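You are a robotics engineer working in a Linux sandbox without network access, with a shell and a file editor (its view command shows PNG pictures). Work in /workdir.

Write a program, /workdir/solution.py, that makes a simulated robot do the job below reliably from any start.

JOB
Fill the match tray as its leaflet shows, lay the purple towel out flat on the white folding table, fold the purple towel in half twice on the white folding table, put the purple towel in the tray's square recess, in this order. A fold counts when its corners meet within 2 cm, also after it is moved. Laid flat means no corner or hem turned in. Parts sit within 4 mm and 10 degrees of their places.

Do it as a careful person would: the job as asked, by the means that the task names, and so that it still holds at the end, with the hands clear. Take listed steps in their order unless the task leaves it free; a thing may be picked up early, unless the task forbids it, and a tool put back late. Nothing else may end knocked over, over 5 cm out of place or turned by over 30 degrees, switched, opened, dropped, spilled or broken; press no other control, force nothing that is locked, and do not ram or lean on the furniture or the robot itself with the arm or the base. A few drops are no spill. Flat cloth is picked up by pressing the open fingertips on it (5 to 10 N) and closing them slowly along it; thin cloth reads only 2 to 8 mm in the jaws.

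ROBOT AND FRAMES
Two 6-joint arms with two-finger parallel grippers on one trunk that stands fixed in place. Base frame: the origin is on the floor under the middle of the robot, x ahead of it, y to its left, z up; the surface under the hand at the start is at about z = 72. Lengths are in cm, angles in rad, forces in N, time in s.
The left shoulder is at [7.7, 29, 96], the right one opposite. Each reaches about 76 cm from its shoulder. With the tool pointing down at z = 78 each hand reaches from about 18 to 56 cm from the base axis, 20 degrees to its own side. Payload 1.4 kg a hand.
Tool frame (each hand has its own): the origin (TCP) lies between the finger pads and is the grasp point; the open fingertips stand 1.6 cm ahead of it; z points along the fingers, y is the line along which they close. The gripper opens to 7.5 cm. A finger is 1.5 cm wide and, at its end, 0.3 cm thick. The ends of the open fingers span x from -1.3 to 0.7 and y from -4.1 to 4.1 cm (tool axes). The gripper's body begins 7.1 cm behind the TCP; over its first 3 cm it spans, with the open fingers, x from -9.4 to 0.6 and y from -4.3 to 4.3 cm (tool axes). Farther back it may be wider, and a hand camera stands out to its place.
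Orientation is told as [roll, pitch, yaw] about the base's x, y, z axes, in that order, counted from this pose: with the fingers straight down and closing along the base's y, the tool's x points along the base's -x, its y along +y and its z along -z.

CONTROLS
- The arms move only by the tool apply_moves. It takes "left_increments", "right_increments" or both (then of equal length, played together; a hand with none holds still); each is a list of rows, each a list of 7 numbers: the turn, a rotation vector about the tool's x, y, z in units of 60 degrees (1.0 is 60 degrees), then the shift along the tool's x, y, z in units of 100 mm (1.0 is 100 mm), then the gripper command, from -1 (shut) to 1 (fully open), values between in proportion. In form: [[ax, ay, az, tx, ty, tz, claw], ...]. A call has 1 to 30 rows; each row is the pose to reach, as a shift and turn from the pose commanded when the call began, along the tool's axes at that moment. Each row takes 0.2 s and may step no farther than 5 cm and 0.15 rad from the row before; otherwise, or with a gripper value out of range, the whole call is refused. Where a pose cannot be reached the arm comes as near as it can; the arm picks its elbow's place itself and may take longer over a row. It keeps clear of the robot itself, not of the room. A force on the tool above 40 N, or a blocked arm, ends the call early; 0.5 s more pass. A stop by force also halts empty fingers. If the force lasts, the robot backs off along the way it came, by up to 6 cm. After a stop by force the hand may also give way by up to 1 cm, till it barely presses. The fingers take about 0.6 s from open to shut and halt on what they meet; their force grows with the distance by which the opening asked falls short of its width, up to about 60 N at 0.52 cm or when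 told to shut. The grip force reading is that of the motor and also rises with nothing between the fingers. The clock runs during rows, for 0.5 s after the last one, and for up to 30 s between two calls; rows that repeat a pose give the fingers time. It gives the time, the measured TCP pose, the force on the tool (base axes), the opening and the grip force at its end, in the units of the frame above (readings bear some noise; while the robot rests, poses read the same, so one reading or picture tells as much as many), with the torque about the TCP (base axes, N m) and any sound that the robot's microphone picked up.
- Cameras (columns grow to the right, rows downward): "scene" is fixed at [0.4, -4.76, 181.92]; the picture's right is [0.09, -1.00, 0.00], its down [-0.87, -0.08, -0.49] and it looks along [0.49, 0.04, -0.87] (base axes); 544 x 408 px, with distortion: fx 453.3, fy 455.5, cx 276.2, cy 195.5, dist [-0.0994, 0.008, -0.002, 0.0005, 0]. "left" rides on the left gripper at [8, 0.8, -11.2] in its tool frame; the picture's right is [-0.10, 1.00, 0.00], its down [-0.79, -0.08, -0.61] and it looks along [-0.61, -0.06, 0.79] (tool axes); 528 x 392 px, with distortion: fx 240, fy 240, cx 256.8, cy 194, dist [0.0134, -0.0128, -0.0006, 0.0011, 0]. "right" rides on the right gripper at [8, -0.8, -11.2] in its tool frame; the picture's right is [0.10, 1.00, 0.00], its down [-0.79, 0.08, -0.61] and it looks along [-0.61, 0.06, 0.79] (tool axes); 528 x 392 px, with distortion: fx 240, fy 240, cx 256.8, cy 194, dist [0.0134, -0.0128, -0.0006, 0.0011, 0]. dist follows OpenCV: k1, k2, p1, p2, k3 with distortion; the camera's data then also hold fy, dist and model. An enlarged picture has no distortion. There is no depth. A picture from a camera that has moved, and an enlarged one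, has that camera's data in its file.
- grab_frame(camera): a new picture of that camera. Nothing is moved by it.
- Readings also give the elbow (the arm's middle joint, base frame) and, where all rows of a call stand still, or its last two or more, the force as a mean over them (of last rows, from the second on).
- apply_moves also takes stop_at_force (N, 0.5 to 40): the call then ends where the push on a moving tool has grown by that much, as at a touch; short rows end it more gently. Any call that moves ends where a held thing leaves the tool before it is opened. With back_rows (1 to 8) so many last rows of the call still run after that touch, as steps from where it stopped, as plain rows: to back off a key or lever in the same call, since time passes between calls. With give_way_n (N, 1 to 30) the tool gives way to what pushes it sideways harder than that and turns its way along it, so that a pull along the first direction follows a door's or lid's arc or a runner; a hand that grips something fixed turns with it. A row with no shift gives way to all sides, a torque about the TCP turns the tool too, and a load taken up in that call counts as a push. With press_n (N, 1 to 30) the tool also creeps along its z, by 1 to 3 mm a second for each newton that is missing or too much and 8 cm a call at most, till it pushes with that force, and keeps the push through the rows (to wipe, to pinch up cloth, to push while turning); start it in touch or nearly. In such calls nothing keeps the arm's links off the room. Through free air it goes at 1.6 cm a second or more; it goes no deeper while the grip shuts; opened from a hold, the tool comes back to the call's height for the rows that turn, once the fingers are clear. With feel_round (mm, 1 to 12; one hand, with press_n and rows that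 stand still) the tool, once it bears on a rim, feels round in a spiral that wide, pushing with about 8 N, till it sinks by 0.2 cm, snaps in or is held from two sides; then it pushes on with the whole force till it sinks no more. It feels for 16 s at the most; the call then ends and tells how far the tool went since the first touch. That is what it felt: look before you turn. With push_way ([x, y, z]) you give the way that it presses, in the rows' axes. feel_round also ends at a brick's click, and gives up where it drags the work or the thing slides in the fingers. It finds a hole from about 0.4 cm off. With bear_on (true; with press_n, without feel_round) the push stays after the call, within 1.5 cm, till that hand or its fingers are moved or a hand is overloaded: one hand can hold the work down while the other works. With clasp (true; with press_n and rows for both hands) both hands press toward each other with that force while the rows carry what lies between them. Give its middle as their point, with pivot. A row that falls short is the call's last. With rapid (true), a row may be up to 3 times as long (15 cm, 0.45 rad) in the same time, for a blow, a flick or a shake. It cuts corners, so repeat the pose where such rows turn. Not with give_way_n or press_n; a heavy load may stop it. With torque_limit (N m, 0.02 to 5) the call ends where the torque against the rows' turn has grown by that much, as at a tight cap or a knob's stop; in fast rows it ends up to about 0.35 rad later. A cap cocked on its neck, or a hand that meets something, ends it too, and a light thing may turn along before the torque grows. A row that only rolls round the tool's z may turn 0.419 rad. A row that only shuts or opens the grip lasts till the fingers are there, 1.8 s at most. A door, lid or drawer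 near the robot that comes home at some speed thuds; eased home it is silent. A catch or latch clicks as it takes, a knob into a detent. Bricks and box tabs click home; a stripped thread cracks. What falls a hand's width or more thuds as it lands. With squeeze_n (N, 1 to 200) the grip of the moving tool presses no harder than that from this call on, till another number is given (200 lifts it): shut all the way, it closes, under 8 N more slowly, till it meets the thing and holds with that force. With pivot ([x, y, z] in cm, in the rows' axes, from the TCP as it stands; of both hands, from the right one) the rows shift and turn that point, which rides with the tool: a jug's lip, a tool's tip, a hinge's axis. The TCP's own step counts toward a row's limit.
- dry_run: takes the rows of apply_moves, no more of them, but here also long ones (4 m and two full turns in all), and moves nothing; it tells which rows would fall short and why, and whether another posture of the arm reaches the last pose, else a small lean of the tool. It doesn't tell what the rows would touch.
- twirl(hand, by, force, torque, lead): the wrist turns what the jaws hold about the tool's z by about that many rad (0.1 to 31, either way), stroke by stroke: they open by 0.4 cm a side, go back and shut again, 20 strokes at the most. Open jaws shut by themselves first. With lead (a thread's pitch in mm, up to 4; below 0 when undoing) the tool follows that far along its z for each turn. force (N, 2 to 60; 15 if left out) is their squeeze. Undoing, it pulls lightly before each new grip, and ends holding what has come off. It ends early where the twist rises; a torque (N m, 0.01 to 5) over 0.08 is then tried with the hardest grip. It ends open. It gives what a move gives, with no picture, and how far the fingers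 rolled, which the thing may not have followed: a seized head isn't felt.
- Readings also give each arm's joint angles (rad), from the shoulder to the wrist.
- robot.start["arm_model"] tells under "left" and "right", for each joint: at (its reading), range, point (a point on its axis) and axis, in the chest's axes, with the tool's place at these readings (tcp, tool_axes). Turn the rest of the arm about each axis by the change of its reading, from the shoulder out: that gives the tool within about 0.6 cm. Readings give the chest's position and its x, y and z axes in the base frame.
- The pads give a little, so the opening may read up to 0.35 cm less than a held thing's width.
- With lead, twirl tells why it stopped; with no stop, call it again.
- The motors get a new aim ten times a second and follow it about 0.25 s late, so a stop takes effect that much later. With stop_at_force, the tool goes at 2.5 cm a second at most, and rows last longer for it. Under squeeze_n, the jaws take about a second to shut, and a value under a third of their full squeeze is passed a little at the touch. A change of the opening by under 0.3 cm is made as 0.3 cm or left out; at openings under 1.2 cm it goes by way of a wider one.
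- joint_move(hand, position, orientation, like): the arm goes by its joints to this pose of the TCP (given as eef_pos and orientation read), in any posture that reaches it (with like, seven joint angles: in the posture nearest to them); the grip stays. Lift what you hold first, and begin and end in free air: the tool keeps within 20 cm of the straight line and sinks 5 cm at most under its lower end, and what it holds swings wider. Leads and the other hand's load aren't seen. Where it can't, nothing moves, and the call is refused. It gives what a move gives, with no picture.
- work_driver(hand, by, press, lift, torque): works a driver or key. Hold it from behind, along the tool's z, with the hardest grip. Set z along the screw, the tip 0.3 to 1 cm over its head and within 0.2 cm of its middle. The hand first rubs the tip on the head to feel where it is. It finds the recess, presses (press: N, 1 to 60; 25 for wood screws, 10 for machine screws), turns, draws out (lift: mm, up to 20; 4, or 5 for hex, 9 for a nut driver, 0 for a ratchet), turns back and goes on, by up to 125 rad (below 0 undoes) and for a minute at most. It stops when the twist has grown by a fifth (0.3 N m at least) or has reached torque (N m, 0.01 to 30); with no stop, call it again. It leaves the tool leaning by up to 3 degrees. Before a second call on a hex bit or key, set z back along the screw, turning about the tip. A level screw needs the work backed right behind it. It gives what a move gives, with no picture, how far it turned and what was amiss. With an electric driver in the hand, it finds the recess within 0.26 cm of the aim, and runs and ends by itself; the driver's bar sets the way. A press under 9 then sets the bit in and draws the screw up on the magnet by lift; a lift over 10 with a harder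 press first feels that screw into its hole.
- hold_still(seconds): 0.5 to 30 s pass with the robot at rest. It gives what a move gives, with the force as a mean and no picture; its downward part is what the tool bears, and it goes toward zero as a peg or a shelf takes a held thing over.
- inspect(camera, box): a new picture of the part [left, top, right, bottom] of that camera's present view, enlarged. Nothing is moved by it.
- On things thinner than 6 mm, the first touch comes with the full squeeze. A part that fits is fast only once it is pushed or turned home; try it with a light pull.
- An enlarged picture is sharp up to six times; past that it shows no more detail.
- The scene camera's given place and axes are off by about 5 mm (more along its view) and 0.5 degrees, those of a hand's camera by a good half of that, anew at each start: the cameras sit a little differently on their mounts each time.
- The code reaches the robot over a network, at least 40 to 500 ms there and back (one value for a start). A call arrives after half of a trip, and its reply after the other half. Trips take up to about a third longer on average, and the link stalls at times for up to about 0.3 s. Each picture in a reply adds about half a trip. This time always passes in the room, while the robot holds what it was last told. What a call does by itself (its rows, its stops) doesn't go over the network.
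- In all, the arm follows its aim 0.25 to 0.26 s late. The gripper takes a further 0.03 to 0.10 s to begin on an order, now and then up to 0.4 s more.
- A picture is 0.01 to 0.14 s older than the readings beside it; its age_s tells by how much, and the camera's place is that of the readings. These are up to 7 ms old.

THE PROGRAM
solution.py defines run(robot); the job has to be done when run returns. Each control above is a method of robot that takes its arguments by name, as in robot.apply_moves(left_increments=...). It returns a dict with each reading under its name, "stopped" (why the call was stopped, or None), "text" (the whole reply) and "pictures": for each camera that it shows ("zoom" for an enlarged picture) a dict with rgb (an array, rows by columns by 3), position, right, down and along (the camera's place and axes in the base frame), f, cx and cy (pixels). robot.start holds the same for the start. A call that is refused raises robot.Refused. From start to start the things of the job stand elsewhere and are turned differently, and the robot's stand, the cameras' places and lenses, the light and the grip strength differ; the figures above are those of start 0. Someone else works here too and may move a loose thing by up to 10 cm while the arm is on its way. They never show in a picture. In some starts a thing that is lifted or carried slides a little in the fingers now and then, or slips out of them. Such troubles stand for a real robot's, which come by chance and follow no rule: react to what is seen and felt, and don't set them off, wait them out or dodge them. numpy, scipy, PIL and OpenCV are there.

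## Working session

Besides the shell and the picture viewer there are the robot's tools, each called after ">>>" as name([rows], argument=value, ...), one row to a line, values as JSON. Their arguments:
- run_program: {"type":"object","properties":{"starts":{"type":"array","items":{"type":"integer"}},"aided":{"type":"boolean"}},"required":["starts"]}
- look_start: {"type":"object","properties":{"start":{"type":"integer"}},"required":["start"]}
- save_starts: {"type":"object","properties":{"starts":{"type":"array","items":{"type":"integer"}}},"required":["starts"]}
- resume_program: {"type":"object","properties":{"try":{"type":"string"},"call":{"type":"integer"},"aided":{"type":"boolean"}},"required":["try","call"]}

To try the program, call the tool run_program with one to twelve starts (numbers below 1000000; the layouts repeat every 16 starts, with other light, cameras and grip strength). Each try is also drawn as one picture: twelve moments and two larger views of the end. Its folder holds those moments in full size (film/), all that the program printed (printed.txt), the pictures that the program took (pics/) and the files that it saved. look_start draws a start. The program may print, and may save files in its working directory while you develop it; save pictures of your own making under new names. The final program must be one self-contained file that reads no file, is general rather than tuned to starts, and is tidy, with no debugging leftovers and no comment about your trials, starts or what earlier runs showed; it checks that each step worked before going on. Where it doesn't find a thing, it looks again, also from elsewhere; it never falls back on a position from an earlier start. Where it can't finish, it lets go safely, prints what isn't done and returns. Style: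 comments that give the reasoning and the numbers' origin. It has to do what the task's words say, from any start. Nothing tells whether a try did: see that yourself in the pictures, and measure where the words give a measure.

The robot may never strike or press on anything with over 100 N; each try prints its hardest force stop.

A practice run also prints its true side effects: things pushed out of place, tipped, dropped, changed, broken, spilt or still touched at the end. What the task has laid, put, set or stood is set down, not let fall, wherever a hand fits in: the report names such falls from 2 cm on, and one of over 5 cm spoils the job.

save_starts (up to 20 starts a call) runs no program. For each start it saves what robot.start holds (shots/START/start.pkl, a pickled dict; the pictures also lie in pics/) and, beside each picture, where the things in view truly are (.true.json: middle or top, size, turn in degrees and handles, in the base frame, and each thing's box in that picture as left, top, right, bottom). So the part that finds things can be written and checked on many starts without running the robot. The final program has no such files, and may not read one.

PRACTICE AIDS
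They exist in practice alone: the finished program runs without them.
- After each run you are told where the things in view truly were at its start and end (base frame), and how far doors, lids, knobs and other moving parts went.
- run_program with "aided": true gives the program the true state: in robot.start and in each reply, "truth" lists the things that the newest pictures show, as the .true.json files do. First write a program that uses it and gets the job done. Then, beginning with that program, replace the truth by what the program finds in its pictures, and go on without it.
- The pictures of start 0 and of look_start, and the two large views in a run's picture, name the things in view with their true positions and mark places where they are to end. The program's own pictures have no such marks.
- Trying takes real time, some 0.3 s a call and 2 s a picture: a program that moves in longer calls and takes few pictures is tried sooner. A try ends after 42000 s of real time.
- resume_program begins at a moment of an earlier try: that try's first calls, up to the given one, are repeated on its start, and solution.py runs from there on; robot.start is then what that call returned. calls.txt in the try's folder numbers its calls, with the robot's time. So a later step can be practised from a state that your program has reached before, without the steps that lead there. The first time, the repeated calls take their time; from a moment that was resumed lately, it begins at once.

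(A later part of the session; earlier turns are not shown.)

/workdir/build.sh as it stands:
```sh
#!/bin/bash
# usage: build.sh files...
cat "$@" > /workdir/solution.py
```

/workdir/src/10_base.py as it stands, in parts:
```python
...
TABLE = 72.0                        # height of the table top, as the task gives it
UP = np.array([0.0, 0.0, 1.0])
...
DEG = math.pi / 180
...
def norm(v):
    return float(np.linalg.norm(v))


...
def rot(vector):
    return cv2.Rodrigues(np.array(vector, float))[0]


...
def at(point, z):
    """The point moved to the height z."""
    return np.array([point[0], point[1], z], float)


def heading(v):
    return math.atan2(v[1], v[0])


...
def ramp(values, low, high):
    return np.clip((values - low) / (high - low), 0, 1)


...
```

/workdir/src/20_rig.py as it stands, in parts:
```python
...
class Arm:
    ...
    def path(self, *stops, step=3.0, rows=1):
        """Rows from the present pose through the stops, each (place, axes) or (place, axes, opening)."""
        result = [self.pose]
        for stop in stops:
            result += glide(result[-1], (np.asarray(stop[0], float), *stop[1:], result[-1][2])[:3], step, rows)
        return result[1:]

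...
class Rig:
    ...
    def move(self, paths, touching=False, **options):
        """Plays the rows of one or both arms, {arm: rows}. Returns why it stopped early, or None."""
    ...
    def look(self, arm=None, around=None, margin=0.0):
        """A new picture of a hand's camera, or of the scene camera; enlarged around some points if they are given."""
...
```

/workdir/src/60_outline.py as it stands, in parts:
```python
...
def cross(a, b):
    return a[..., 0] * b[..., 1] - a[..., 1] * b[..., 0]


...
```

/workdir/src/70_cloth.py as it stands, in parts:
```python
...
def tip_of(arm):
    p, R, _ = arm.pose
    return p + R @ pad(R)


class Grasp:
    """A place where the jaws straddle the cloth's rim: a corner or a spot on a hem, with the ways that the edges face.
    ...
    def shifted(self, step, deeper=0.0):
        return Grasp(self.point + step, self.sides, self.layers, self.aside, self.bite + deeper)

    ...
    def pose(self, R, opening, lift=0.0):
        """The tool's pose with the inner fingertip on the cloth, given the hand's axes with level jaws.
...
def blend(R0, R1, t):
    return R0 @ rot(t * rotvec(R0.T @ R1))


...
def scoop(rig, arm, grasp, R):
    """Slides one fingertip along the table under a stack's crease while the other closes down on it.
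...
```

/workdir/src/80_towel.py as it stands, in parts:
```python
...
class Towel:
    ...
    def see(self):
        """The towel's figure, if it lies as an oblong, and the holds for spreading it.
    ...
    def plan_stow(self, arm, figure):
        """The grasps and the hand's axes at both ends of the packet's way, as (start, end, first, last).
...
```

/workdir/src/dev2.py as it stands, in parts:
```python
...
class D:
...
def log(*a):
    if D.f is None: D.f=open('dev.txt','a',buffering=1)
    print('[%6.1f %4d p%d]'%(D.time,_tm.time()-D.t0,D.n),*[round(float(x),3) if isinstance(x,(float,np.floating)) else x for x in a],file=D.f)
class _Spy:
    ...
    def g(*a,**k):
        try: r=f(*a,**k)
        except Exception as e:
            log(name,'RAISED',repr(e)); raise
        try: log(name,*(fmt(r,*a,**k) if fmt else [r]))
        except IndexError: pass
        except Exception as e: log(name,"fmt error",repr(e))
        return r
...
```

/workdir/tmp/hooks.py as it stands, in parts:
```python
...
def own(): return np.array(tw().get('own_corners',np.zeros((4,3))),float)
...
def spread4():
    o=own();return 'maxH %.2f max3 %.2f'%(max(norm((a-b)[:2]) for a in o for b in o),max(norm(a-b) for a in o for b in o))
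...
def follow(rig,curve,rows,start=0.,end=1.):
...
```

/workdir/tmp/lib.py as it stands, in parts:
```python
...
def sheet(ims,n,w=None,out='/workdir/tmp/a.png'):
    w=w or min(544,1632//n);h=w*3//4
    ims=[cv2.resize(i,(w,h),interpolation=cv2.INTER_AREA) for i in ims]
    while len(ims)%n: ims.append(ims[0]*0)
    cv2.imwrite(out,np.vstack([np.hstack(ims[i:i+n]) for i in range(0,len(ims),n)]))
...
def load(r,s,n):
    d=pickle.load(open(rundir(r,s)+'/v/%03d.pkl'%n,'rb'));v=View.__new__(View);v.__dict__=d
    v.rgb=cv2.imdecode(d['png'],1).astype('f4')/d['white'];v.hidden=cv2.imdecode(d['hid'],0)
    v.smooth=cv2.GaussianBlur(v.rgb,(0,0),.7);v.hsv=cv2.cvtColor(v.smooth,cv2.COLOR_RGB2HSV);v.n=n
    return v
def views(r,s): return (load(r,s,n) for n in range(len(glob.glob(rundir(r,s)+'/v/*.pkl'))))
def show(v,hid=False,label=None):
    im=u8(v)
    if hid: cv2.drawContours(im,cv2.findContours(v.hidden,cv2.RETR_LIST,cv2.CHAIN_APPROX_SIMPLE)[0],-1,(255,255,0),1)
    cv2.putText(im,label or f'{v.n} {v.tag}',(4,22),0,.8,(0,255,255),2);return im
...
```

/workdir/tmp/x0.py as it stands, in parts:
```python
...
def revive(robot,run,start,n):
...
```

```bash
cd /workdir && cat tmp/lib.py | head -60; cat tmp/hooks.py; cat src/dev2.py
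```

```text
import glob,pickle,json,time,sys
for f in sorted(glob.glob('/workdir/src/[1-8]0_*.py')): exec(compile(open(f).read(),f,'exec'))
np.set_printoptions(precision=2,suppress=True,linewidth=190)
def truth(s): return {t['name']:t for t in json.load(open(f'/workdir/shots/{s}/pics/000_scene.true.json'))['things']}
class Fake:
    def __init__(s,start): s.start=start
def rig_of(s): return Rig(Fake(pickle.load(open(f'/workdir/shots/{s}/start.pkl','rb'))))
def u8(v): return np.clip(v.rgb[:,:,::-1]*220,0,255).astype('u1').copy()
def sheet(ims,n,w=None,out='/workdir/tmp/a.png'):
    w=w or min(544,1632//n);h=w*3//4
    ims=[cv2.resize(i,(w,h),interpolation=cv2.INTER_AREA) for i in ims]
    while len(ims)%n: ims.append(ims[0]*0)
    cv2.imwrite(out,np.vstack([np.hstack(ims[i:i+n]) for i in range(0,len(ims),n)]))
NAMES={'white ball':'white match ball','red ball':'red match ball','yellow ball':'yellow match ball','blue chalk':'blue match chalk','green chalk':'green match chalk','timer':'sand shot timer','pick':'capped tip pick','shaper':'round tip shaper'}
def rundir(r,s): return '/workdir/runs/%03d_start%d'%(r,s)
def load(r,s,n):
    d=pickle.load(open(rundir(r,s)+'/v/%03d.pkl'%n,'rb'));v=View.__new__(View);v.__dict__=d
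    v.rgb=cv2.imdecode(d['png'],1).astype('f4')/d['white'];v.hidden=cv2.imdecode(d['hid'],0)
    v.smooth=cv2.GaussianBlur(v.rgb,(0,0),.7);v.hsv=cv2.cvtColor(v.smooth,cv2.COLOR_RGB2HSV);v.n=n
    return v
def views(r,s): return (load(r,s,n) for n in range(len(glob.glob(rundir(r,s)+'/v/*.pkl'))))
def show(v,hid=False,label=None):
    im=u8(v)
    if hid: cv2.drawContours(im,cv2.findContours(v.hidden,cv2.RETR_LIST,cv2.CHAIN_APPROX_SIMPLE)[0],-1,(255,255,0),1)
    cv2.putText(im,label or f'{v.n} {v.tag}',(4,22),0,.8,(0,255,255),2);return im
def dots(im,px,col=(0,255,0),r=1):
    for p in np.reshape(px,(-1,2)):
        if np.isfinite(p).all() and abs(p).max()<5000: cv2.circle(im,(int(round(p[0])),int(round(p[1]))),r,col,-1)
    return im

def tw(): return D.truth.get('purple towel',{})
def own(): return np.array(tw().get('own_corners',np.zeros((4,3))),float)
def tilt_of(R): return round(hand_yaw(R)/DEG),round(math.asin(-R[2,0])/DEG)
def spread4():
    o=own();return 'maxH %.2f max3 %.2f'%(max(norm((a-b)[:2]) for a in o for b in o),max(norm(a-b) for a in o for b in o))
def corners_line(): return ['open',tw().get('lies_open',0),'top',tw().get('top_z'),own().tolist(),spread4()]
_oblong=Outline.oblong
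def _ob(r):
    c=_oblong(r);f=c is not None and Figure(c);o=own()
    log('   outline area %.0f seen %.2f miss %.2f wavy %.2f'%(r.area,r.seen.mean(),getattr(r,'missing',9),getattr(r,'wavy',9)),f and (np.array(f.depths),np.array(f.widths)),
        'err',f and np.array([np.linalg.norm((o-k)[:,:2],axis=1).min() for k in c]))
    return c
Outline.oblong=_ob
spy(Towel,'see',lambda r,s:['folds',s.folds,bool(r[0]),[round(h[0],2) for h in sorted(r[1],reverse=True)[:4]],'\n      TRUE',*corners_line()])
spy(Towel,'find_site',lambda r,s:[r.middle,heading(r.ahead)/DEG])
spy(Towel,'plan_spread',lambda r,s,h:[[(len(g.sides),g.point[:2]) for g in h],r and ['cost',round(float(r[0]),1),'way',r[5][0].round(1),[(a.side,tilt_of(r[1][a]),tilt_of(r[2][a])) for a in r[1]]]])
spy(Grasp,'found_by',lambda r,s,rig,arm:[arm.side,s.point,r and r.point-s.point,'to true',r and (lambda d:d[np.linalg.norm(d[:,:2],axis=1).argmin()])(own()-r.point)])
spy(G,'pinch',lambda r,rig,g,ax:[[(a.side,tilt_of(ax[a]),'gap',round(a.gap,2),'tip',tip_of(a),'bite',r[a]) for a in r]])
spy(G,'follow',lambda r,rig,curve,rows,start=0,end=1.:[rows,[(a.side[0],tip_of(a),'off',tip_of(a)-s[0],round(a.gap,2)) for a,s in curve(end).items()]])
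spy(Towel,'fold');spy(Towel,'put_down');spy(Towel,'spread');spy(G,'review')
spy(Towel,'stowed',lambda r,s:[r,'END',s.table.tray.local(own()).round(1).tolist(),spread4(),'top',tw().get('top_z'),'\n     CORNERS',*corners_line()])
_move2=Rig.move
def _m2(self,paths,*a,**k):
    r=_move2(self,paths,*a,**k);f=_sys._getframe(1)
    if f.f_code.co_name in('pinch','release'):
        for arm in paths:
            g=f.f_locals['grasps'][arm];R=f.f_locals['axes'][arm];p,Q,_=arm.pose
            fi=g.finger(R,arm.gap);fo=fi*[1,-1,1];i,o=p+Q@fi-g.point,p+Q@fo-g.point
            log('      ',f.f_code.co_name,arm.side[0],'inner %.2f z %.2f outer %.2f z %.2f gap %.2f'%(i@g.inward,i[2],o@g.inward,o[2],arm.gap),'F',arm.force)
    return r
Rig.move=_m2
_follow=follow
def follow(rig,curve,rows,start=0.,end=1.):
    _follow(rig,curve,rows,start,end)
    who=_sys._getframe(1).f_code.co_name
    if SHOTS and (who=='stow' or who=='fold' and rows==7 or who=='spread' and rows in(18,) or who=='unfold' and rows==4):
        D.tag=who+' %d'%rows
        arms=list(curve(0))
        if who!='spread': [rig.look(a,[tip_of(a)],8) for a in arms]
        if who!='fold' and rows>10: rig.look(None,[tip_of(a)-8*UP for a in arms],20)
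        D.tag='';log('   own',own().tolist(),spread4())
SHOTS=True
def packet():
    """corner offsets in the packet's frame (x toward the fold-1 crease, y away from the fold-2 crease), top to bottom"""
    o=own();m=o.mean(0);d=unit((np.array(tw()['centre'])-m)*[1,1,0]);A=rot([0,0,heading(d)+math.pi/4])
    p=(o[np.argsort(-o[:,2])]-[0,0,72.3])@A
    return 'PACKET '+' '.join('[%.1f %.1f %.1f]'%tuple(q-p[-1]*[1,1,0]) for q in p)+' '+spread4()
spy(G,'transfer',lambda r,t,s,e,route,*a,**k:[bool(r),getattr(route,'args',[''])[0]] if _sys._getframe(2).f_code.co_name!='plan_spread' else [][0])
spy(Towel,'plan_stow',lambda r,s,a,f:[tilt_of(r[2]),tilt_of(r[3]),'end',s.table.tray.local(r[1].point)])
spy(G,'scoop',lambda r,rig,a,g,R:['gap',round(a.gap,2),'tip',tip_of(a),'F',a.force])
spy(G,'approach',lambda r,rig,stops:[][0])
def closeups(self,tag,hand=True):
    """pictures for developing the corner check"""
    rig,table=self.rig,self.table
    rig.park(*self.hands,clear=square_about(self.middle,16))
    o=own();spots=[o[o[:,1].argmax()]]+([o[o[:,1].argmin()]] if self.folds==1 else [])
    for p in spots: D.tag=tag+' scene';rig.look(None,[p],5)
    if hand:
        D.tag=tag+' hand';arm=rig.arms['left' if tag!='stowed' else 'right']
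        pose=table.lookout(arm,at(o.mean(0),TABLE),28)
        if pose:
            rig.go(arm,*pose,OPEN)
            for p in spots: rig.look(arm,[p],5)
    D.tag='';log('closeups',tag,'CORNERS',*corners_line())
_stowed=Towel.stowed
def _s(self):
    r=_stowed(self)
    if CLOSE: closeups(self,'stowed')
    return r
Towel.stowed=_s
CLOSE=True


# ---- development hooks (logging only)
import pickle as _pk, time as _tm, os as _os, sys as _sys, traceback as _tb
np.set_printoptions(precision=2, suppress=True, linewidth=190)
class D:
    t0=_tm.time(); n=0; truth={}; rig=None; time=0; tag=''; f=None
START=int(_os.getcwd().rsplit('start',1)[-1]) if 'start' in _os.getcwd() else -1
def log(*a):
    if D.f is None: D.f=open('dev.txt','a',buffering=1)
    print('[%6.1f %4d p%d]'%(D.time,_tm.time()-D.t0,D.n),*[round(float(x),3) if isinstance(x,(float,np.floating)) else x for x in a],file=D.f)
class _Spy:
    def __init__(s,robot):
        s._r=robot; s.start=robot.start; s.Refused=robot.Refused; s._note(robot.start)
    def _note(s,r):
        D.time=r.get('time',D.time)
        for t in r.get('truth') or []: D.truth[t['name']]=t
        if r.get('stopped'): log('STOPPED',r['stopped'])
        D.last=r
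        return r
    def __getattr__(s,k):
        f=getattr(s._r,k)
        return lambda **kw: s._note(f(**kw))
_init=Rig.__init__
def _i(self,robot):
    _init(self,_Spy(robot)); D.rig=self
Rig.__init__=_i
_look=Rig.look
def _l(self,arm=None,*a,**k):
    v=_look(self,arm,*a,**k)
    _os.makedirs('v',exist_ok=True)
    white=arm.white if arm else self.white
    d={k:x for k,x in v.__dict__.items() if k not in('rgb','hsv','smooth','hidden')}
    d.update(png=cv2.imencode('.png',np.round(v.rgb*white).astype('u1'))[1],hid=cv2.imencode('.png',v.hidden)[1],white=white,cam=arm.side if arm else 'scene',
             tag=D.tag or _sys._getframe(1).f_code.co_name,truth=dict(D.truth),time=D.time,
             arms={s:dict(read=x.read,offset=x.offset,shift=x.shift,eye=x.eye,eye_axes=x.eye_axes,gap=x.gap,opening=x.opening,force=x.force) for s,x in self.arms.items()})
    _pk.dump(d,open('v/%03d.pkl'%D.n,'wb')); v.number=D.n; D.n+=1
    return v
Rig.look=_l
NAMES={'white ball':'white match ball','red ball':'red match ball','yellow ball':'yellow match ball','blue chalk':'blue match chalk','green chalk':'green match chalk','timer':'sand shot timer','pick':'capped tip pick','shaper':'round tip shaper'}
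def spy(owner,name,fmt=None):
    f=owner[name] if isinstance(owner,dict) else getattr(owner,name)
    def g(*a,**k):
        try: r=f(*a,**k)
        except Exception as e:
            log(name,'RAISED',repr(e)); raise
        try: log(name,*(fmt(r,*a,**k) if fmt else [r]))
        except IndexError: pass
        except Exception as e: log(name,"fmt error",repr(e))
        return r
    if isinstance(owner,dict): owner[name]=g
    else: setattr(owner,name,g)
G=globals()
spy(Tray,'fit',lambda r,s,v,*a:['q',r[1],'dc',r[0].c-v.c,'dR',rotvec(r[0].R@v.R.T)/DEG])
spy(G,'fingertips',lambda r,rig,arm:[arm.side,r and (r[2]-r[0].project(r[1])).ravel()/r[0].scale(r[1][0])])
spy(G,'adjust',lambda r,rig,*a:['tray',r.centre,r.yaw/DEG,*[(a.offset/DEG,a.shift,a.eye) for a in rig.arms.values()]])
def _terr(part,c):
    t=D.truth.get(NAMES[part.name]); return None if t is None or c is None else np.array(c)-t['centre']
spy(G,'plan',lambda r,t,p:[p.name,'cost',r[0],r[1].side,'take yaw/tilt',heading(-r[2][:,0])/DEG,math.asin(r[2][2,0]*-1)/DEG,'seat' if r[4] is None else r[4],'put',heading(-r[3][:,0])/DEG,math.asin(r[3][2,0]*-1)/DEG])
spy(G,'close_look',lambda r,t,a,p:[r,p.centre,'vs truth',_terr(p,p.centre)])
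spy(G,'take_part',lambda r,t,a,p,R:[r and r[0],'gap',a.gap])
spy(G,'sight_seat',lambda r,t,a,p,h:['foot off',p.centre-p.height/2*p.axes[:,2]-r[0],'true',_trueoff(p)-p.height/2*(p.axes[:,2]-UP)-1.4*UP,'lean',p.axes[:2,2]/DEG])
spy(G,'seat_in_pocket',lambda r,t,a,p,h,*k:[r,'foot z',(a.pose[0]+a.pose[1]@h[0])[2]-p.height/2-TRAY_TOP,'F',a.force])
_move=Rig.move
def _m(self,paths,*a,**k):
    r=_move(self,paths,*a,**k);f=_sys._getframe(1)
    if f.f_code.co_name=='push':
        L=f.f_back.f_locals;log('      push',np.array([L['low'],L['aside'],UP])@(L['where']()-L['mouth']),'F',np.array([L['low'],L['aside'],UP])@L['arm'].force)
    return r
Rig.move=_m
spy(G,'check_seated',lambda r,t,a,p:[r,'true off',_trueoff(p),D.truth.get(NAMES[p.name],{}).get('tilt')])
spy(Table,'search',lambda r,t,w:[[(p.name,round(p.likeness,2),None if p.centre is None else round(norm(_terr(p,p.centre)[:2]),1) if _terr(p,p.centre) is not None else '?') for p in w]])
def _trueoff(p):
    T=D.truth.get('wooden match tray');t=D.truth.get(NAMES[p.name])
    return None if not(T and t) else np.array(t['centre'])-p.seat(Tray(*T['centre'][:2],(T['yaw']+90)*DEG))
_play=Rig.play
def _p(self,tracks,touching,options):
    r=_play(self,tracks,touching,options)
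    if r: log('PLAY STOP',r,[(a.side,a.pose[0],t[-1][0]) for a,t in tracks.items()])
    return r
Rig.play=_p
_pfit=Part.fit
def _pf(self,view,c,ax,*a):
    r=_pfit(self,view,c,ax,*a)
    if _sys._getframe(1).f_code.co_name not in('pale_sightings','<genexpr>'): log('   pfit',self.name,'q',r[2],'d',r[0]-c)
    return r
Part.fit=_pf
```

```bash
cd /workdir && cat > tmp/sh.py <<'E'
exec(open('/workdir/tmp/lib.py').read())
r,s,nc=map(int,sys.argv[1:4]);ns=list(map(int,sys.argv[4:]))
vs=[load(r,s,n) for n in ns] if ns else list(views(r,s))
sheet([show(v) for v in vs],nc)
E
python3 tmp/sh.py 28 126 3 4 5 6 9 10 11 12 16 17
```

```text
Traceback (most recent call last):
  File "/workdir/tmp/sh.py", line 3, in <module>
    vs=[load(r,s,n) for n in ns] if ns else list(views(r,s))
        ~~~~^^^^^^^
  File "<string>", line 17, in load
FileNotFoundError: [Errno 2] No such file or directory: '/workdir/runs/028_start126/v/017.pkl'
```

View /workdir/tmp/a.png

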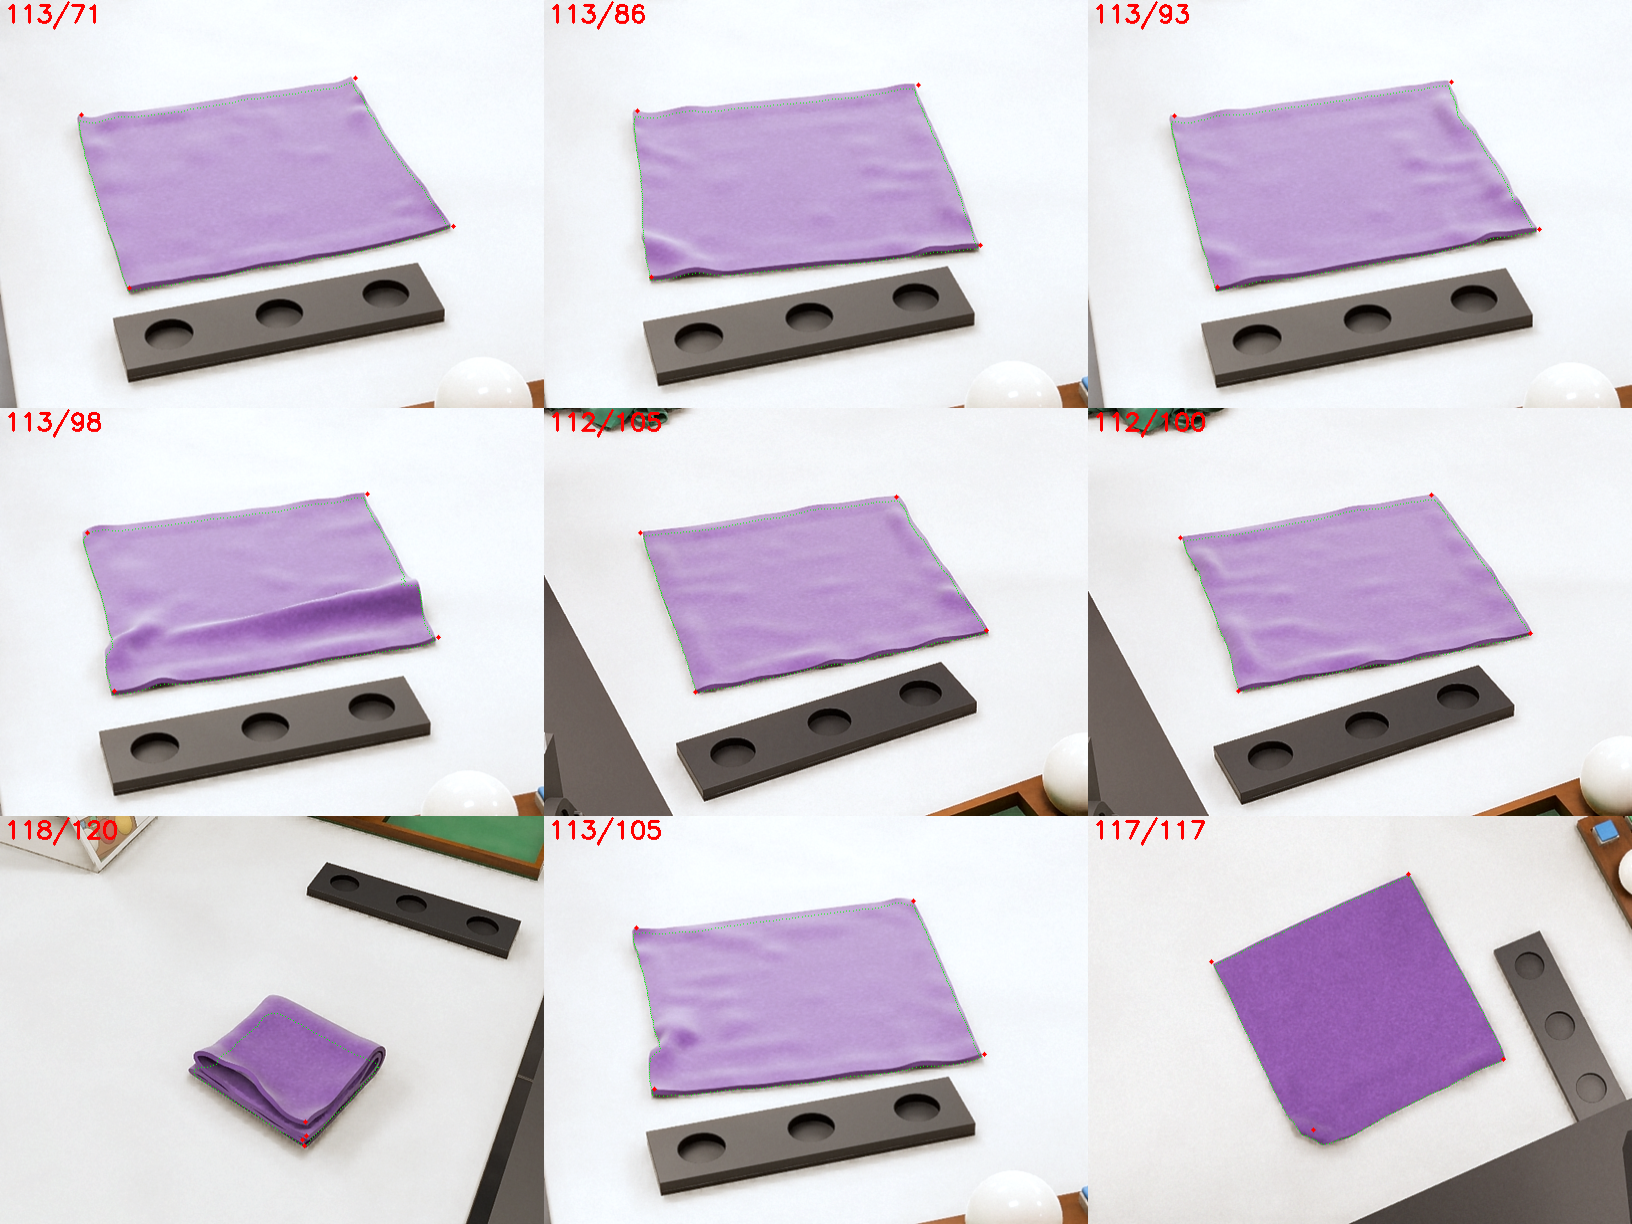

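```bash
cd /workdir && python3 tmp/sh.py 28 126 3 3 4 5 8 9 10 11 15 16
```

```text
(no output)
```

View /workdir/tmp/a.png

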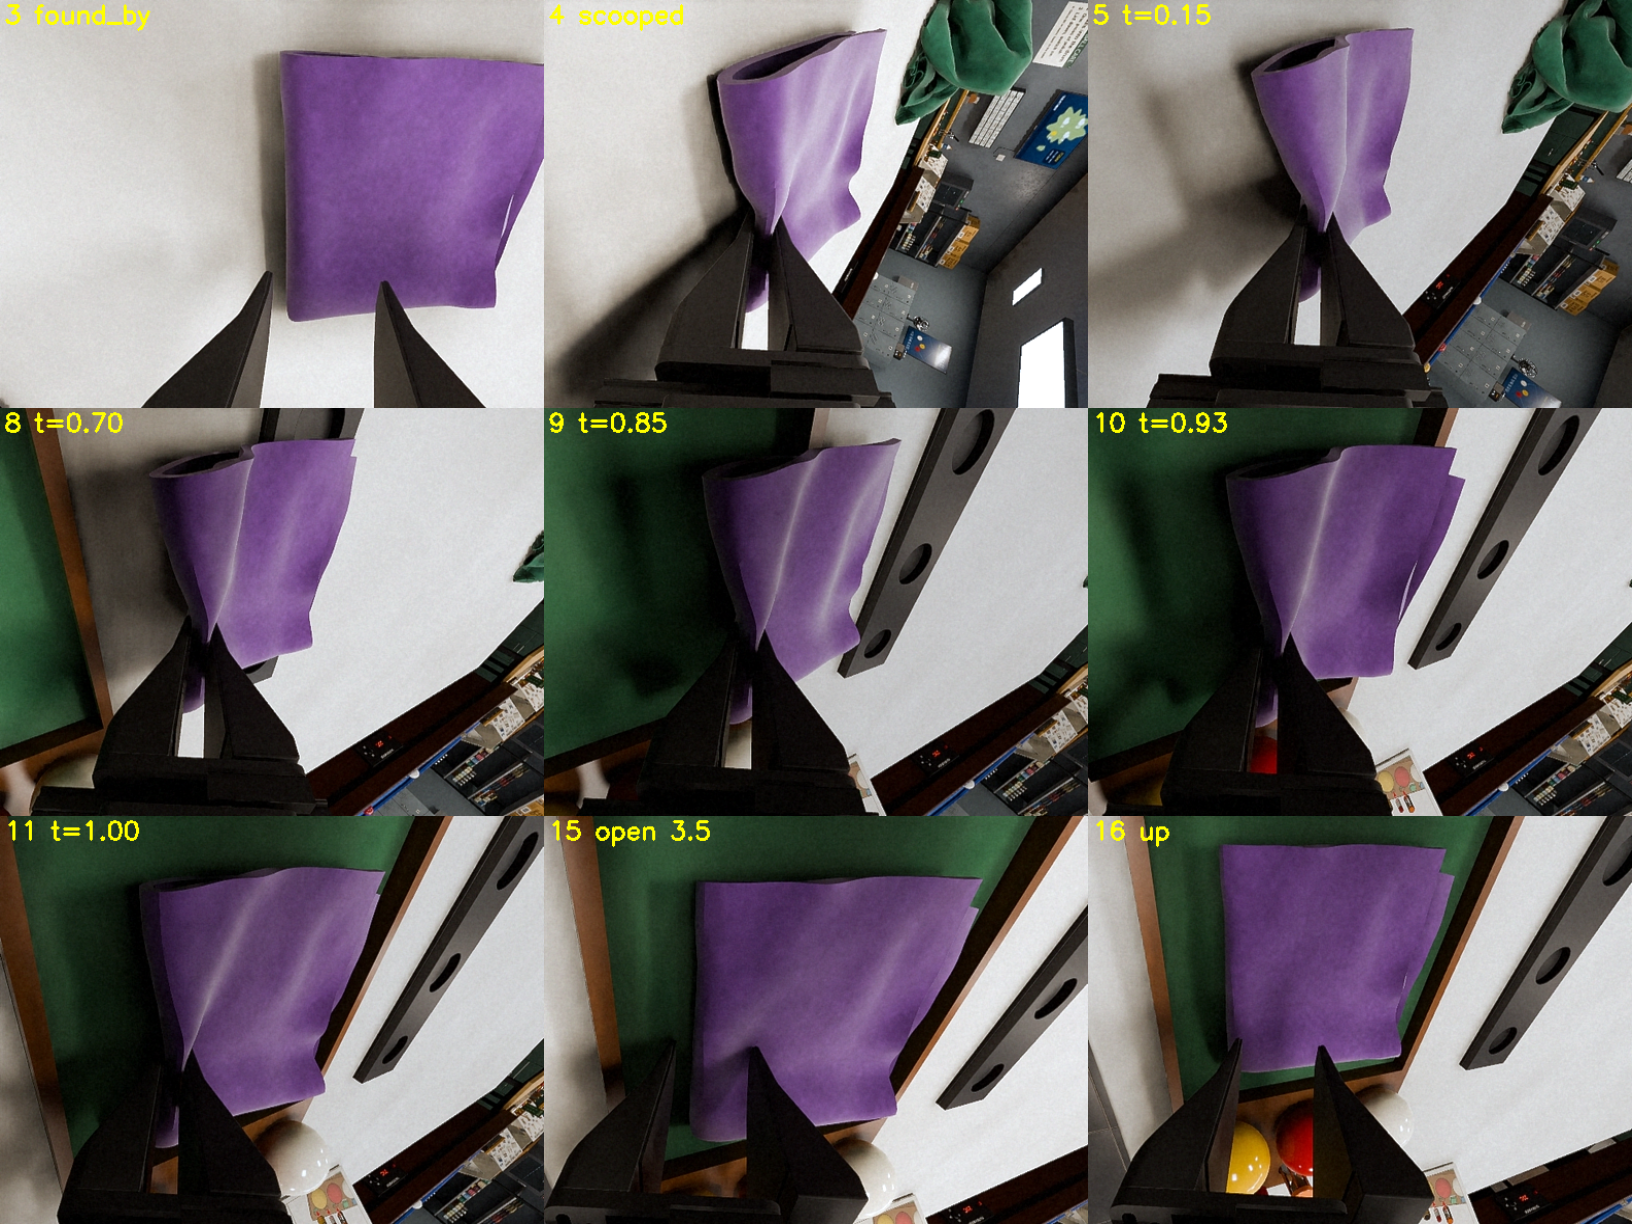

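```bash
cd /workdir && cat > tmp/x6.py <<'E'

def pk(label,arm=None,pic=False):
    if pic: D.tag=label;D.rig.look(arm,[own().mean(0),tip_of(arm)],6);D.tag=''
    else: D.rig.look(arm)
    o=own()[ORDER];log('RES',label.ljust(10),*(np.round(q-o[3]*[1,1,0]-[0,0,72.3],1) for q in o[:3]),'A',o[3],spread4(),*(['tip',tip_of(arm),'F',arm.force,'gap',arm.gap] if arm else []))
SHOTS=False
def setup(robot):
    global ORDER
    w=revive(robot,*SRC);w.folds=2;rig=w.rig;arm=rig.arms['right']
    fig,_=w.see();ORDER=np.argsort(-own()[:,2]);pk('start')
    return w,rig,arm,fig
def experiment(robot):
    w,rig,arm,fig=setup(robot)
    start,end,first,last=w.plan_stow(arm,fig)
    turn=rot([0,0,w.table.tray.yaw-heading(fig.ahead)])
    if ASIDE_: start=Grasp(start.point,start.sides,4,ASIDE_);end=Grasp(end.point,end.sides,4,ASIDE_)
    end=end.shifted(-FURTHER*end.inward)
    scoop(rig,arm,start,first);pk('scooped',arm)
    origin,R0=tip_of(arm),arm.pose[1]
    roll=lambda g,R,a: rot(a*DEG*np.cross(g.inward,UP))@R
    goal=end.rim+2.8*end.inward+ENDZ*UP
    high=goal+BACK*end.inward;high[2]=TABLE+HIGH
    length=norm(high-origin)
    knots=np.array([origin,origin-length/4*start.inward,high+length/2*end.inward,high])
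    def curve(t):
        place=np.array([(1-t)**3,3*t*(1-t)**2,3*t*t*(1-t),t**3])@knots
        gone=norm((place-origin)[:2])
        R=blend(blend(R0,roll(start,first,ROLL),ramp(gone,2,10)),roll(end,last,ROLL),ramp(t,.25,.75))
        return {arm:(at(place,origin[2]+min(1,gone/(0.7*HIGH))*(high[2]-origin[2])),R)}
    for a,b,n in (0,.15,8),(.15,.85,24),(.85,1.,8):
        follow(rig,curve,n,a,b);pk('t=%.2f'%b,arm,b==1)
    def down(t): return {arm:(at(high+(goal-high)*t*(2-t),high[2]+t*(goal[2]-high[2])),blend(roll(end,last,ROLL),roll(end,last,ENDROLL),t))}
    follow(rig,down,10);pk('down',arm,True)
    p,R,_=arm.pose;way=math.copysign(1,R[:,1]@end.inward)*R[:,1]
    # the lower finger stays, the upper one moves away
    rig.move({arm:[(p+(op-arm.gap)/2*way,R,op) for op in (1.5,2.0,2.5,3.0,3.0)]},touching=True);pk('open',arm)
    p=p+(3-.9)/2*way
    rig.move({arm:arm.path((p-4.0*end.inward+OUTUP*UP,R,3.0),step=.6)},touching=True);pk('out',arm)
    rig.move({arm:arm.path((p-4.5*end.inward+7*UP,R,3.0),step=1.5)});pk('up',arm,True)
    print('ok')
E
cat > tmp/xv.sh <<'E'
#!/bin/bash
# usage: xv.sh file "assignments"
echo "SRC=(26,126,98);ASIDE_=0;FURTHER=0;ENDZ=1.3;BACK=1.0;HIGH=4.5;ROLL=58;ENDROLL=58;OUTUP=1.0;$2" > tmp/xp.py
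./build.sh src/[1-9]0_*.py src/dev2.py tmp/hooks.py tmp/x0.py tmp/xp.py tmp/$1
E
chmod +x tmp/xv.sh; tmp/xv.sh x6.py "ROLL=45;ENDROLL=45;FURTHER=0.5"
```

```text
(no output)
```

>>> resume_program(try="026_start126", call=370, aided=true)

```text
start 126: the program ran to its end; ended at 644 s after 27 calls; force stops 0; side effects: none; picture: runs/029_start126/film.png
truly, at the start (base frame, cm): red match ball middle [25.8, -6.2, 75.8], turned -91.0 degrees; yellow match ball middle [31.8, 10.3, 75.1], turned 172.0 degrees; white match ball middle [41.8, -6.6, 75.8], turned -91.0 degrees; blue match chalk middle [36.6, 1.8, 73.3], turned 53.0 degrees; green match chalk middle [28.7, -13.5, 73.3], turned -35.0 degrees; sand shot timer middle [51.8, -15.1, 74.5], turned 147.0 degrees; capped tip pick middle [41.8, 6.4, 74.1], turned -138.0 degrees; round tip shaper middle [22.9, -15.4, 73.5], turned -80.0 degrees; purple towel middle [59.9, -3.4, 73.9], its own corners [[53.7, -4.0, 72.3], [58.5, -11.6, 72.3], [62.0, -11.4, 72.9], [65.7, 10.0, 72.8]], 39% lying open; white folding table top [54.0, 30.0, 72.0], turned -90.0 degrees; tray's square recess top [33.0, -29.9, 72.4], turned -90.0 degrees; black ball rest middle [33.8, -6.4, 72.6], turned -91.0 degrees; wooden match tray middle [39.5, -29.9, 72.9], turned -90.0 degrees
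truly, at the end (base frame, cm): red match ball middle [46.3, -29.9, 75.9], turned 150.0 degrees; yellow match ball middle [46.3, -36.9, 75.9], turned 52.0 degrees; white match ball middle [46.3, -22.9, 75.9], turned -106.0 degrees; blue match chalk middle [53.3, -21.4, 73.7], turned 0.0 degrees; green match chalk middle [53.3, -25.8, 73.7], turned 0.0 degrees; sand shot timer middle [53.4, -30.1, 74.9], turned 89.0 degrees; capped tip pick middle [53.3, -34.1, 74.5], turned 114.0 degrees; round tip shaper middle [53.2, -38.3, 73.9], turned 115.0 degrees; purple towel middle [33.0, -29.9, 73.6], its own corners [[25.9, -25.2, 74.4], [27.1, -23.1, 73.7], [27.7, -23.3, 73.2], [26.9, -23.6, 72.7]], 28% lying open; white folding table top [54.0, 30.0, 72.0], turned -90.0 degrees; tray's square recess top [33.0, -29.9, 72.4], turned -90.0 degrees; wooden match tray middle [39.5, -29.9, 72.9], turned -90.0 degrees; green t-shirt middle [36.9, 62.0, 75.5], its own corners (two of the hem, then the upper outer ends) [[28.8, 62.5, 72.2], [36.4, 64.3, 72.1], [38.5, 52.2, 72.1], [30.8, 69.3, 72.3]], the middle of its top edge [46.1, 56.7, 72.2], 17% lying open; black ball rest middle [33.8, -6.4, 72.6], turned -91.0 degrees
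ok
```

```bash
cd /workdir; grep -h -A8 -E "Traceback" $(ls -d runs/*/ | tail -1)dev.txt; grep RES $(ls -d runs/*/ | tail -1)dev.txt
```

```text
[ 609.6   17 p3] RES start      [-0.4 -0.6  1.8] [0.4 0.8 0.8] [1.  0.1 0.5] A [30.  27.1 72.3] maxH 1.61 max3 2.03
[ 624.8   73 p5] RES scooped    [-0.4 -0.5  1.8] [0.4 0.9 0.8] [0.9 0.2 0.5] A [29.9 27.6 72.3] maxH 1.61 max3 1.97 tip [35.38 17.14 72.97] F [-0.94 -2.05  3.52] gap 0.88
[ 627.1   99 p6] RES t=0.15     [-0.6 -0.8  1.8] [0.4 0.9 0.9] [1.  0.2 0.5] A [29.2 21.8 72.3] maxH 1.97 max3 2.29 tip [34.66 11.51 76.25] F [ 1.4  0.8 -2.1] gap 0.88
[ 632.7  159 p7] RES t=0.85     [-0.9 -1.1  1.8] [0.2 0.8 0.9] [0.8 0.4 0.5] A [ 26.8 -12.7  72.3] maxH 2.27 max3 2.61 tip [ 33.   -22.57  76.5 ] F [-0.6  0.5  0.2] gap 0.88
[ 635.1  185 p8] RES t=1.00     [-1.1 -1.4  2.1] [0.2 0.6 1.3] [0.8 0.4 0.9] A [ 26.9 -23.4  72.7] maxH 2.62 max3 2.88 tip [ 32.92 -33.19  76.5 ] F [-0.5  1.   0.6] gap 0.88
[ 637.8  218 p9] RES down       [-1.  -1.6  2.2] [0.3 0.5 1.4] [0.8 0.2 0.9] A [ 26.9 -23.6  72.7] maxH 2.55 max3 2.86 tip [ 33.1  -34.2   73.88] F [-0.2 -0.4  1.7] gap 0.88
[ 639.6  236 p10] RES open       [-1.  -1.6  2.1] [0.2 0.5 1.4] [0.8 0.3 0.9] A [ 26.9 -23.6  72.7] maxH 2.62 max3 2.88 tip [ 33.16 -33.45  74.49] F [0.4 0.1 0.1] gap 2.97
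[ 641.8  250 p11] RES out        [-1.  -1.6  2.1] [0.2 0.5 1.4] [0.8 0.3 0.9] A [ 26.9 -23.6  72.7] maxH 2.62 max3 2.88 tip [ 33.2  -37.37  75.52] F [0.1 0.3 0.3] gap 2.97
[ 643.5  254 p12] RES up         [-1.  -1.6  2.1] [0.2 0.5 1.4] [0.8 0.3 0.9] A [ 26.9 -23.6  72.7] maxH 2.62 max3 2.88 tip [ 33.08 -37.91  81.44] F [ 0.5  0.7 -0.5] gap 2.97
```

```bash
cd /workdir && tmp/xv.sh x6.py "ROLL=45;ENDROLL=45;FURTHER=0.5;ASIDE_=2.5"
```

```text
(no output)
```

>>> resume_program(try="026_start126", call=370, aided=true)

```text
start 126: the program ran to its end; ended at 645 s after 28 calls; force stops 0; side effects: none; picture: runs/030_start126/film.png
truly, at the start (base frame, cm): red match ball middle [25.8, -6.2, 75.8], turned -91.0 degrees; yellow match ball middle [31.8, 10.3, 75.1], turned 172.0 degrees; white match ball middle [41.8, -6.6, 75.8], turned -91.0 degrees; blue match chalk middle [36.6, 1.8, 73.3], turned 53.0 degrees; green match chalk middle [28.7, -13.5, 73.3], turned -35.0 degrees; sand shot timer middle [51.8, -15.1, 74.5], turned 147.0 degrees; capped tip pick middle [41.8, 6.4, 74.1], turned -138.0 degrees; round tip shaper middle [22.9, -15.4, 73.5], turned -80.0 degrees; purple towel middle [59.9, -3.4, 73.9], its own corners [[53.7, -4.0, 72.3], [58.5, -11.6, 72.3], [62.0, -11.4, 72.9], [65.7, 10.0, 72.8]], 39% lying open; white folding table top [54.0, 30.0, 72.0], turned -90.0 degrees; tray's square recess top [33.0, -29.9, 72.4], turned -90.0 degrees; black ball rest middle [33.8, -6.4, 72.6], turned -91.0 degrees; wooden match tray middle [39.5, -29.9, 72.9], turned -90.0 degrees
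truly, at the end (base frame, cm): red match ball middle [46.3, -29.9, 75.9], turned 150.0 degrees; yellow match ball middle [46.3, -36.9, 75.9], turned 52.0 degrees; white match ball middle [46.3, -22.9, 75.9], turned -106.0 degrees; blue match chalk middle [53.3, -21.4, 73.7], turned 0.0 degrees; green match chalk middle [53.3, -25.8, 73.7], turned 0.0 degrees; sand shot timer middle [53.4, -30.1, 74.9], turned 89.0 degrees; capped tip pick middle [53.3, -34.1, 74.5], turned 114.0 degrees; round tip shaper middle [53.2, -38.3, 73.9], turned 115.0 degrees; purple towel middle [32.4, -29.6, 73.6], its own corners [[25.2, -25.1, 74.5], [26.1, -23.5, 73.7], [26.7, -23.5, 73.2], [26.0, -24.0, 72.7]], 28% lying open; white folding table top [54.0, 30.0, 72.0], turned -90.0 degrees; tray's square recess top [33.0, -29.9, 72.4], turned -90.0 degrees; wooden match tray middle [39.5, -29.9, 72.9], turned -90.0 degrees; green t-shirt middle [36.9, 62.0, 75.5], its own corners (two of the hem, then the upper outer ends) [[28.8, 62.5, 72.2], [36.4, 64.3, 72.1], [38.5, 52.2, 72.1], [30.8, 69.3, 72.3]], the middle of its top edge [46.1, 56.7, 72.2], 17% lying open; black ball rest middle [33.8, -6.4, 72.6], turned -91.0 degrees
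ok
```

```bash
cd /workdir; grep -h -A8 -E "Traceback" $(ls -d runs/*/ | tail -1)dev.txt; grep RES $(ls -d runs/*/ | tail -1)dev.txt;  python3 tmp/sh.py 30 126 3 3 4 5 6 7 8 9 10 11
```

```text
[ 609.6   21 p3] RES start      [-0.4 -0.6  1.8] [0.4 0.8 0.8] [1.  0.1 0.5] A [30.  27.1 72.3] maxH 1.61 max3 2.03
[ 626.0   93 p5] RES scooped    [-0.8 -0.7  1.8] [0.5 0.9 0.8] [0.9 0.2 0.5] A [30.6 27.9 72.3] maxH 2.06 max3 2.32 tip [31.56 17.49 73.01] F [-0.36 -1.96  3.59] gap 0.91
[ 628.3  123 p6] RES t=0.15     [-0.8 -0.9  1.8] [0.3 0.8 0.9] [0.9 0.2 0.5] A [28.8 22.  72.3] maxH 2.02 max3 2.41 tip [30.74 11.97 76.42] F [ 0.1  0.4 -1.4] gap 0.88
[ 633.9  193 p7] RES t=0.85     [-0.7 -1.   1.8] [0.1 0.7 0.9] [0.8 0.5 0.5] A [ 25.9 -13.   72.3] maxH 2.12 max3 2.49 tip [ 29.29 -22.61  76.4 ] F [-1.   1.1  0.5] gap 0.88
[ 636.3  223 p8] RES t=1.00     [-0.7 -1.1  2.1] [0.1 0.6 1.4] [0.7 0.5 0.9] A [ 26.  -23.8  72.7] maxH 2.13 max3 2.44 tip [ 29.37 -33.31  76.43] F [-0.3  0.1  0.1] gap 0.88
[ 639.0  257 p9] RES down       [-0.7 -1.3  2.2] [0.1 0.4 1.4] [0.7 0.5 0.9] A [ 26.  -24.   72.7] maxH 2.28 max3 2.62 tip [ 29.27 -34.16  74.01] F [-0.3  0.6  2.1] gap 0.88
[ 640.8  285 p10] RES open       [-0.8 -1.1  2.2] [0.1 0.5 1.4] [0.7 0.5 0.9] A [ 26.  -24.   72.7] maxH 2.19 max3 2.55 tip [ 29.16 -33.4   74.72] F [ 0.8 -1.5  0.3] gap 2.97
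[ 643.0  309 p11] RES out        [-0.8 -1.1  2.2] [0.1 0.5 1.4] [0.7 0.5 0.9] A [ 26.  -24.   72.7] maxH 2.19 max3 2.55 tip [ 29.31 -37.35  75.53] F [-0.4  0.2  0.4] gap 2.97
[ 644.7  315 p12] RES up         [-0.8 -1.1  2.2] [0.1 0.5 1.4] [0.7 0.5 0.9] A [ 26.  -24.   72.7] maxH 2.19 max3 2.55 tip [ 29.39 -37.95  81.63] F [ 0.1 -0.2 -1.4] gap 2.97
```

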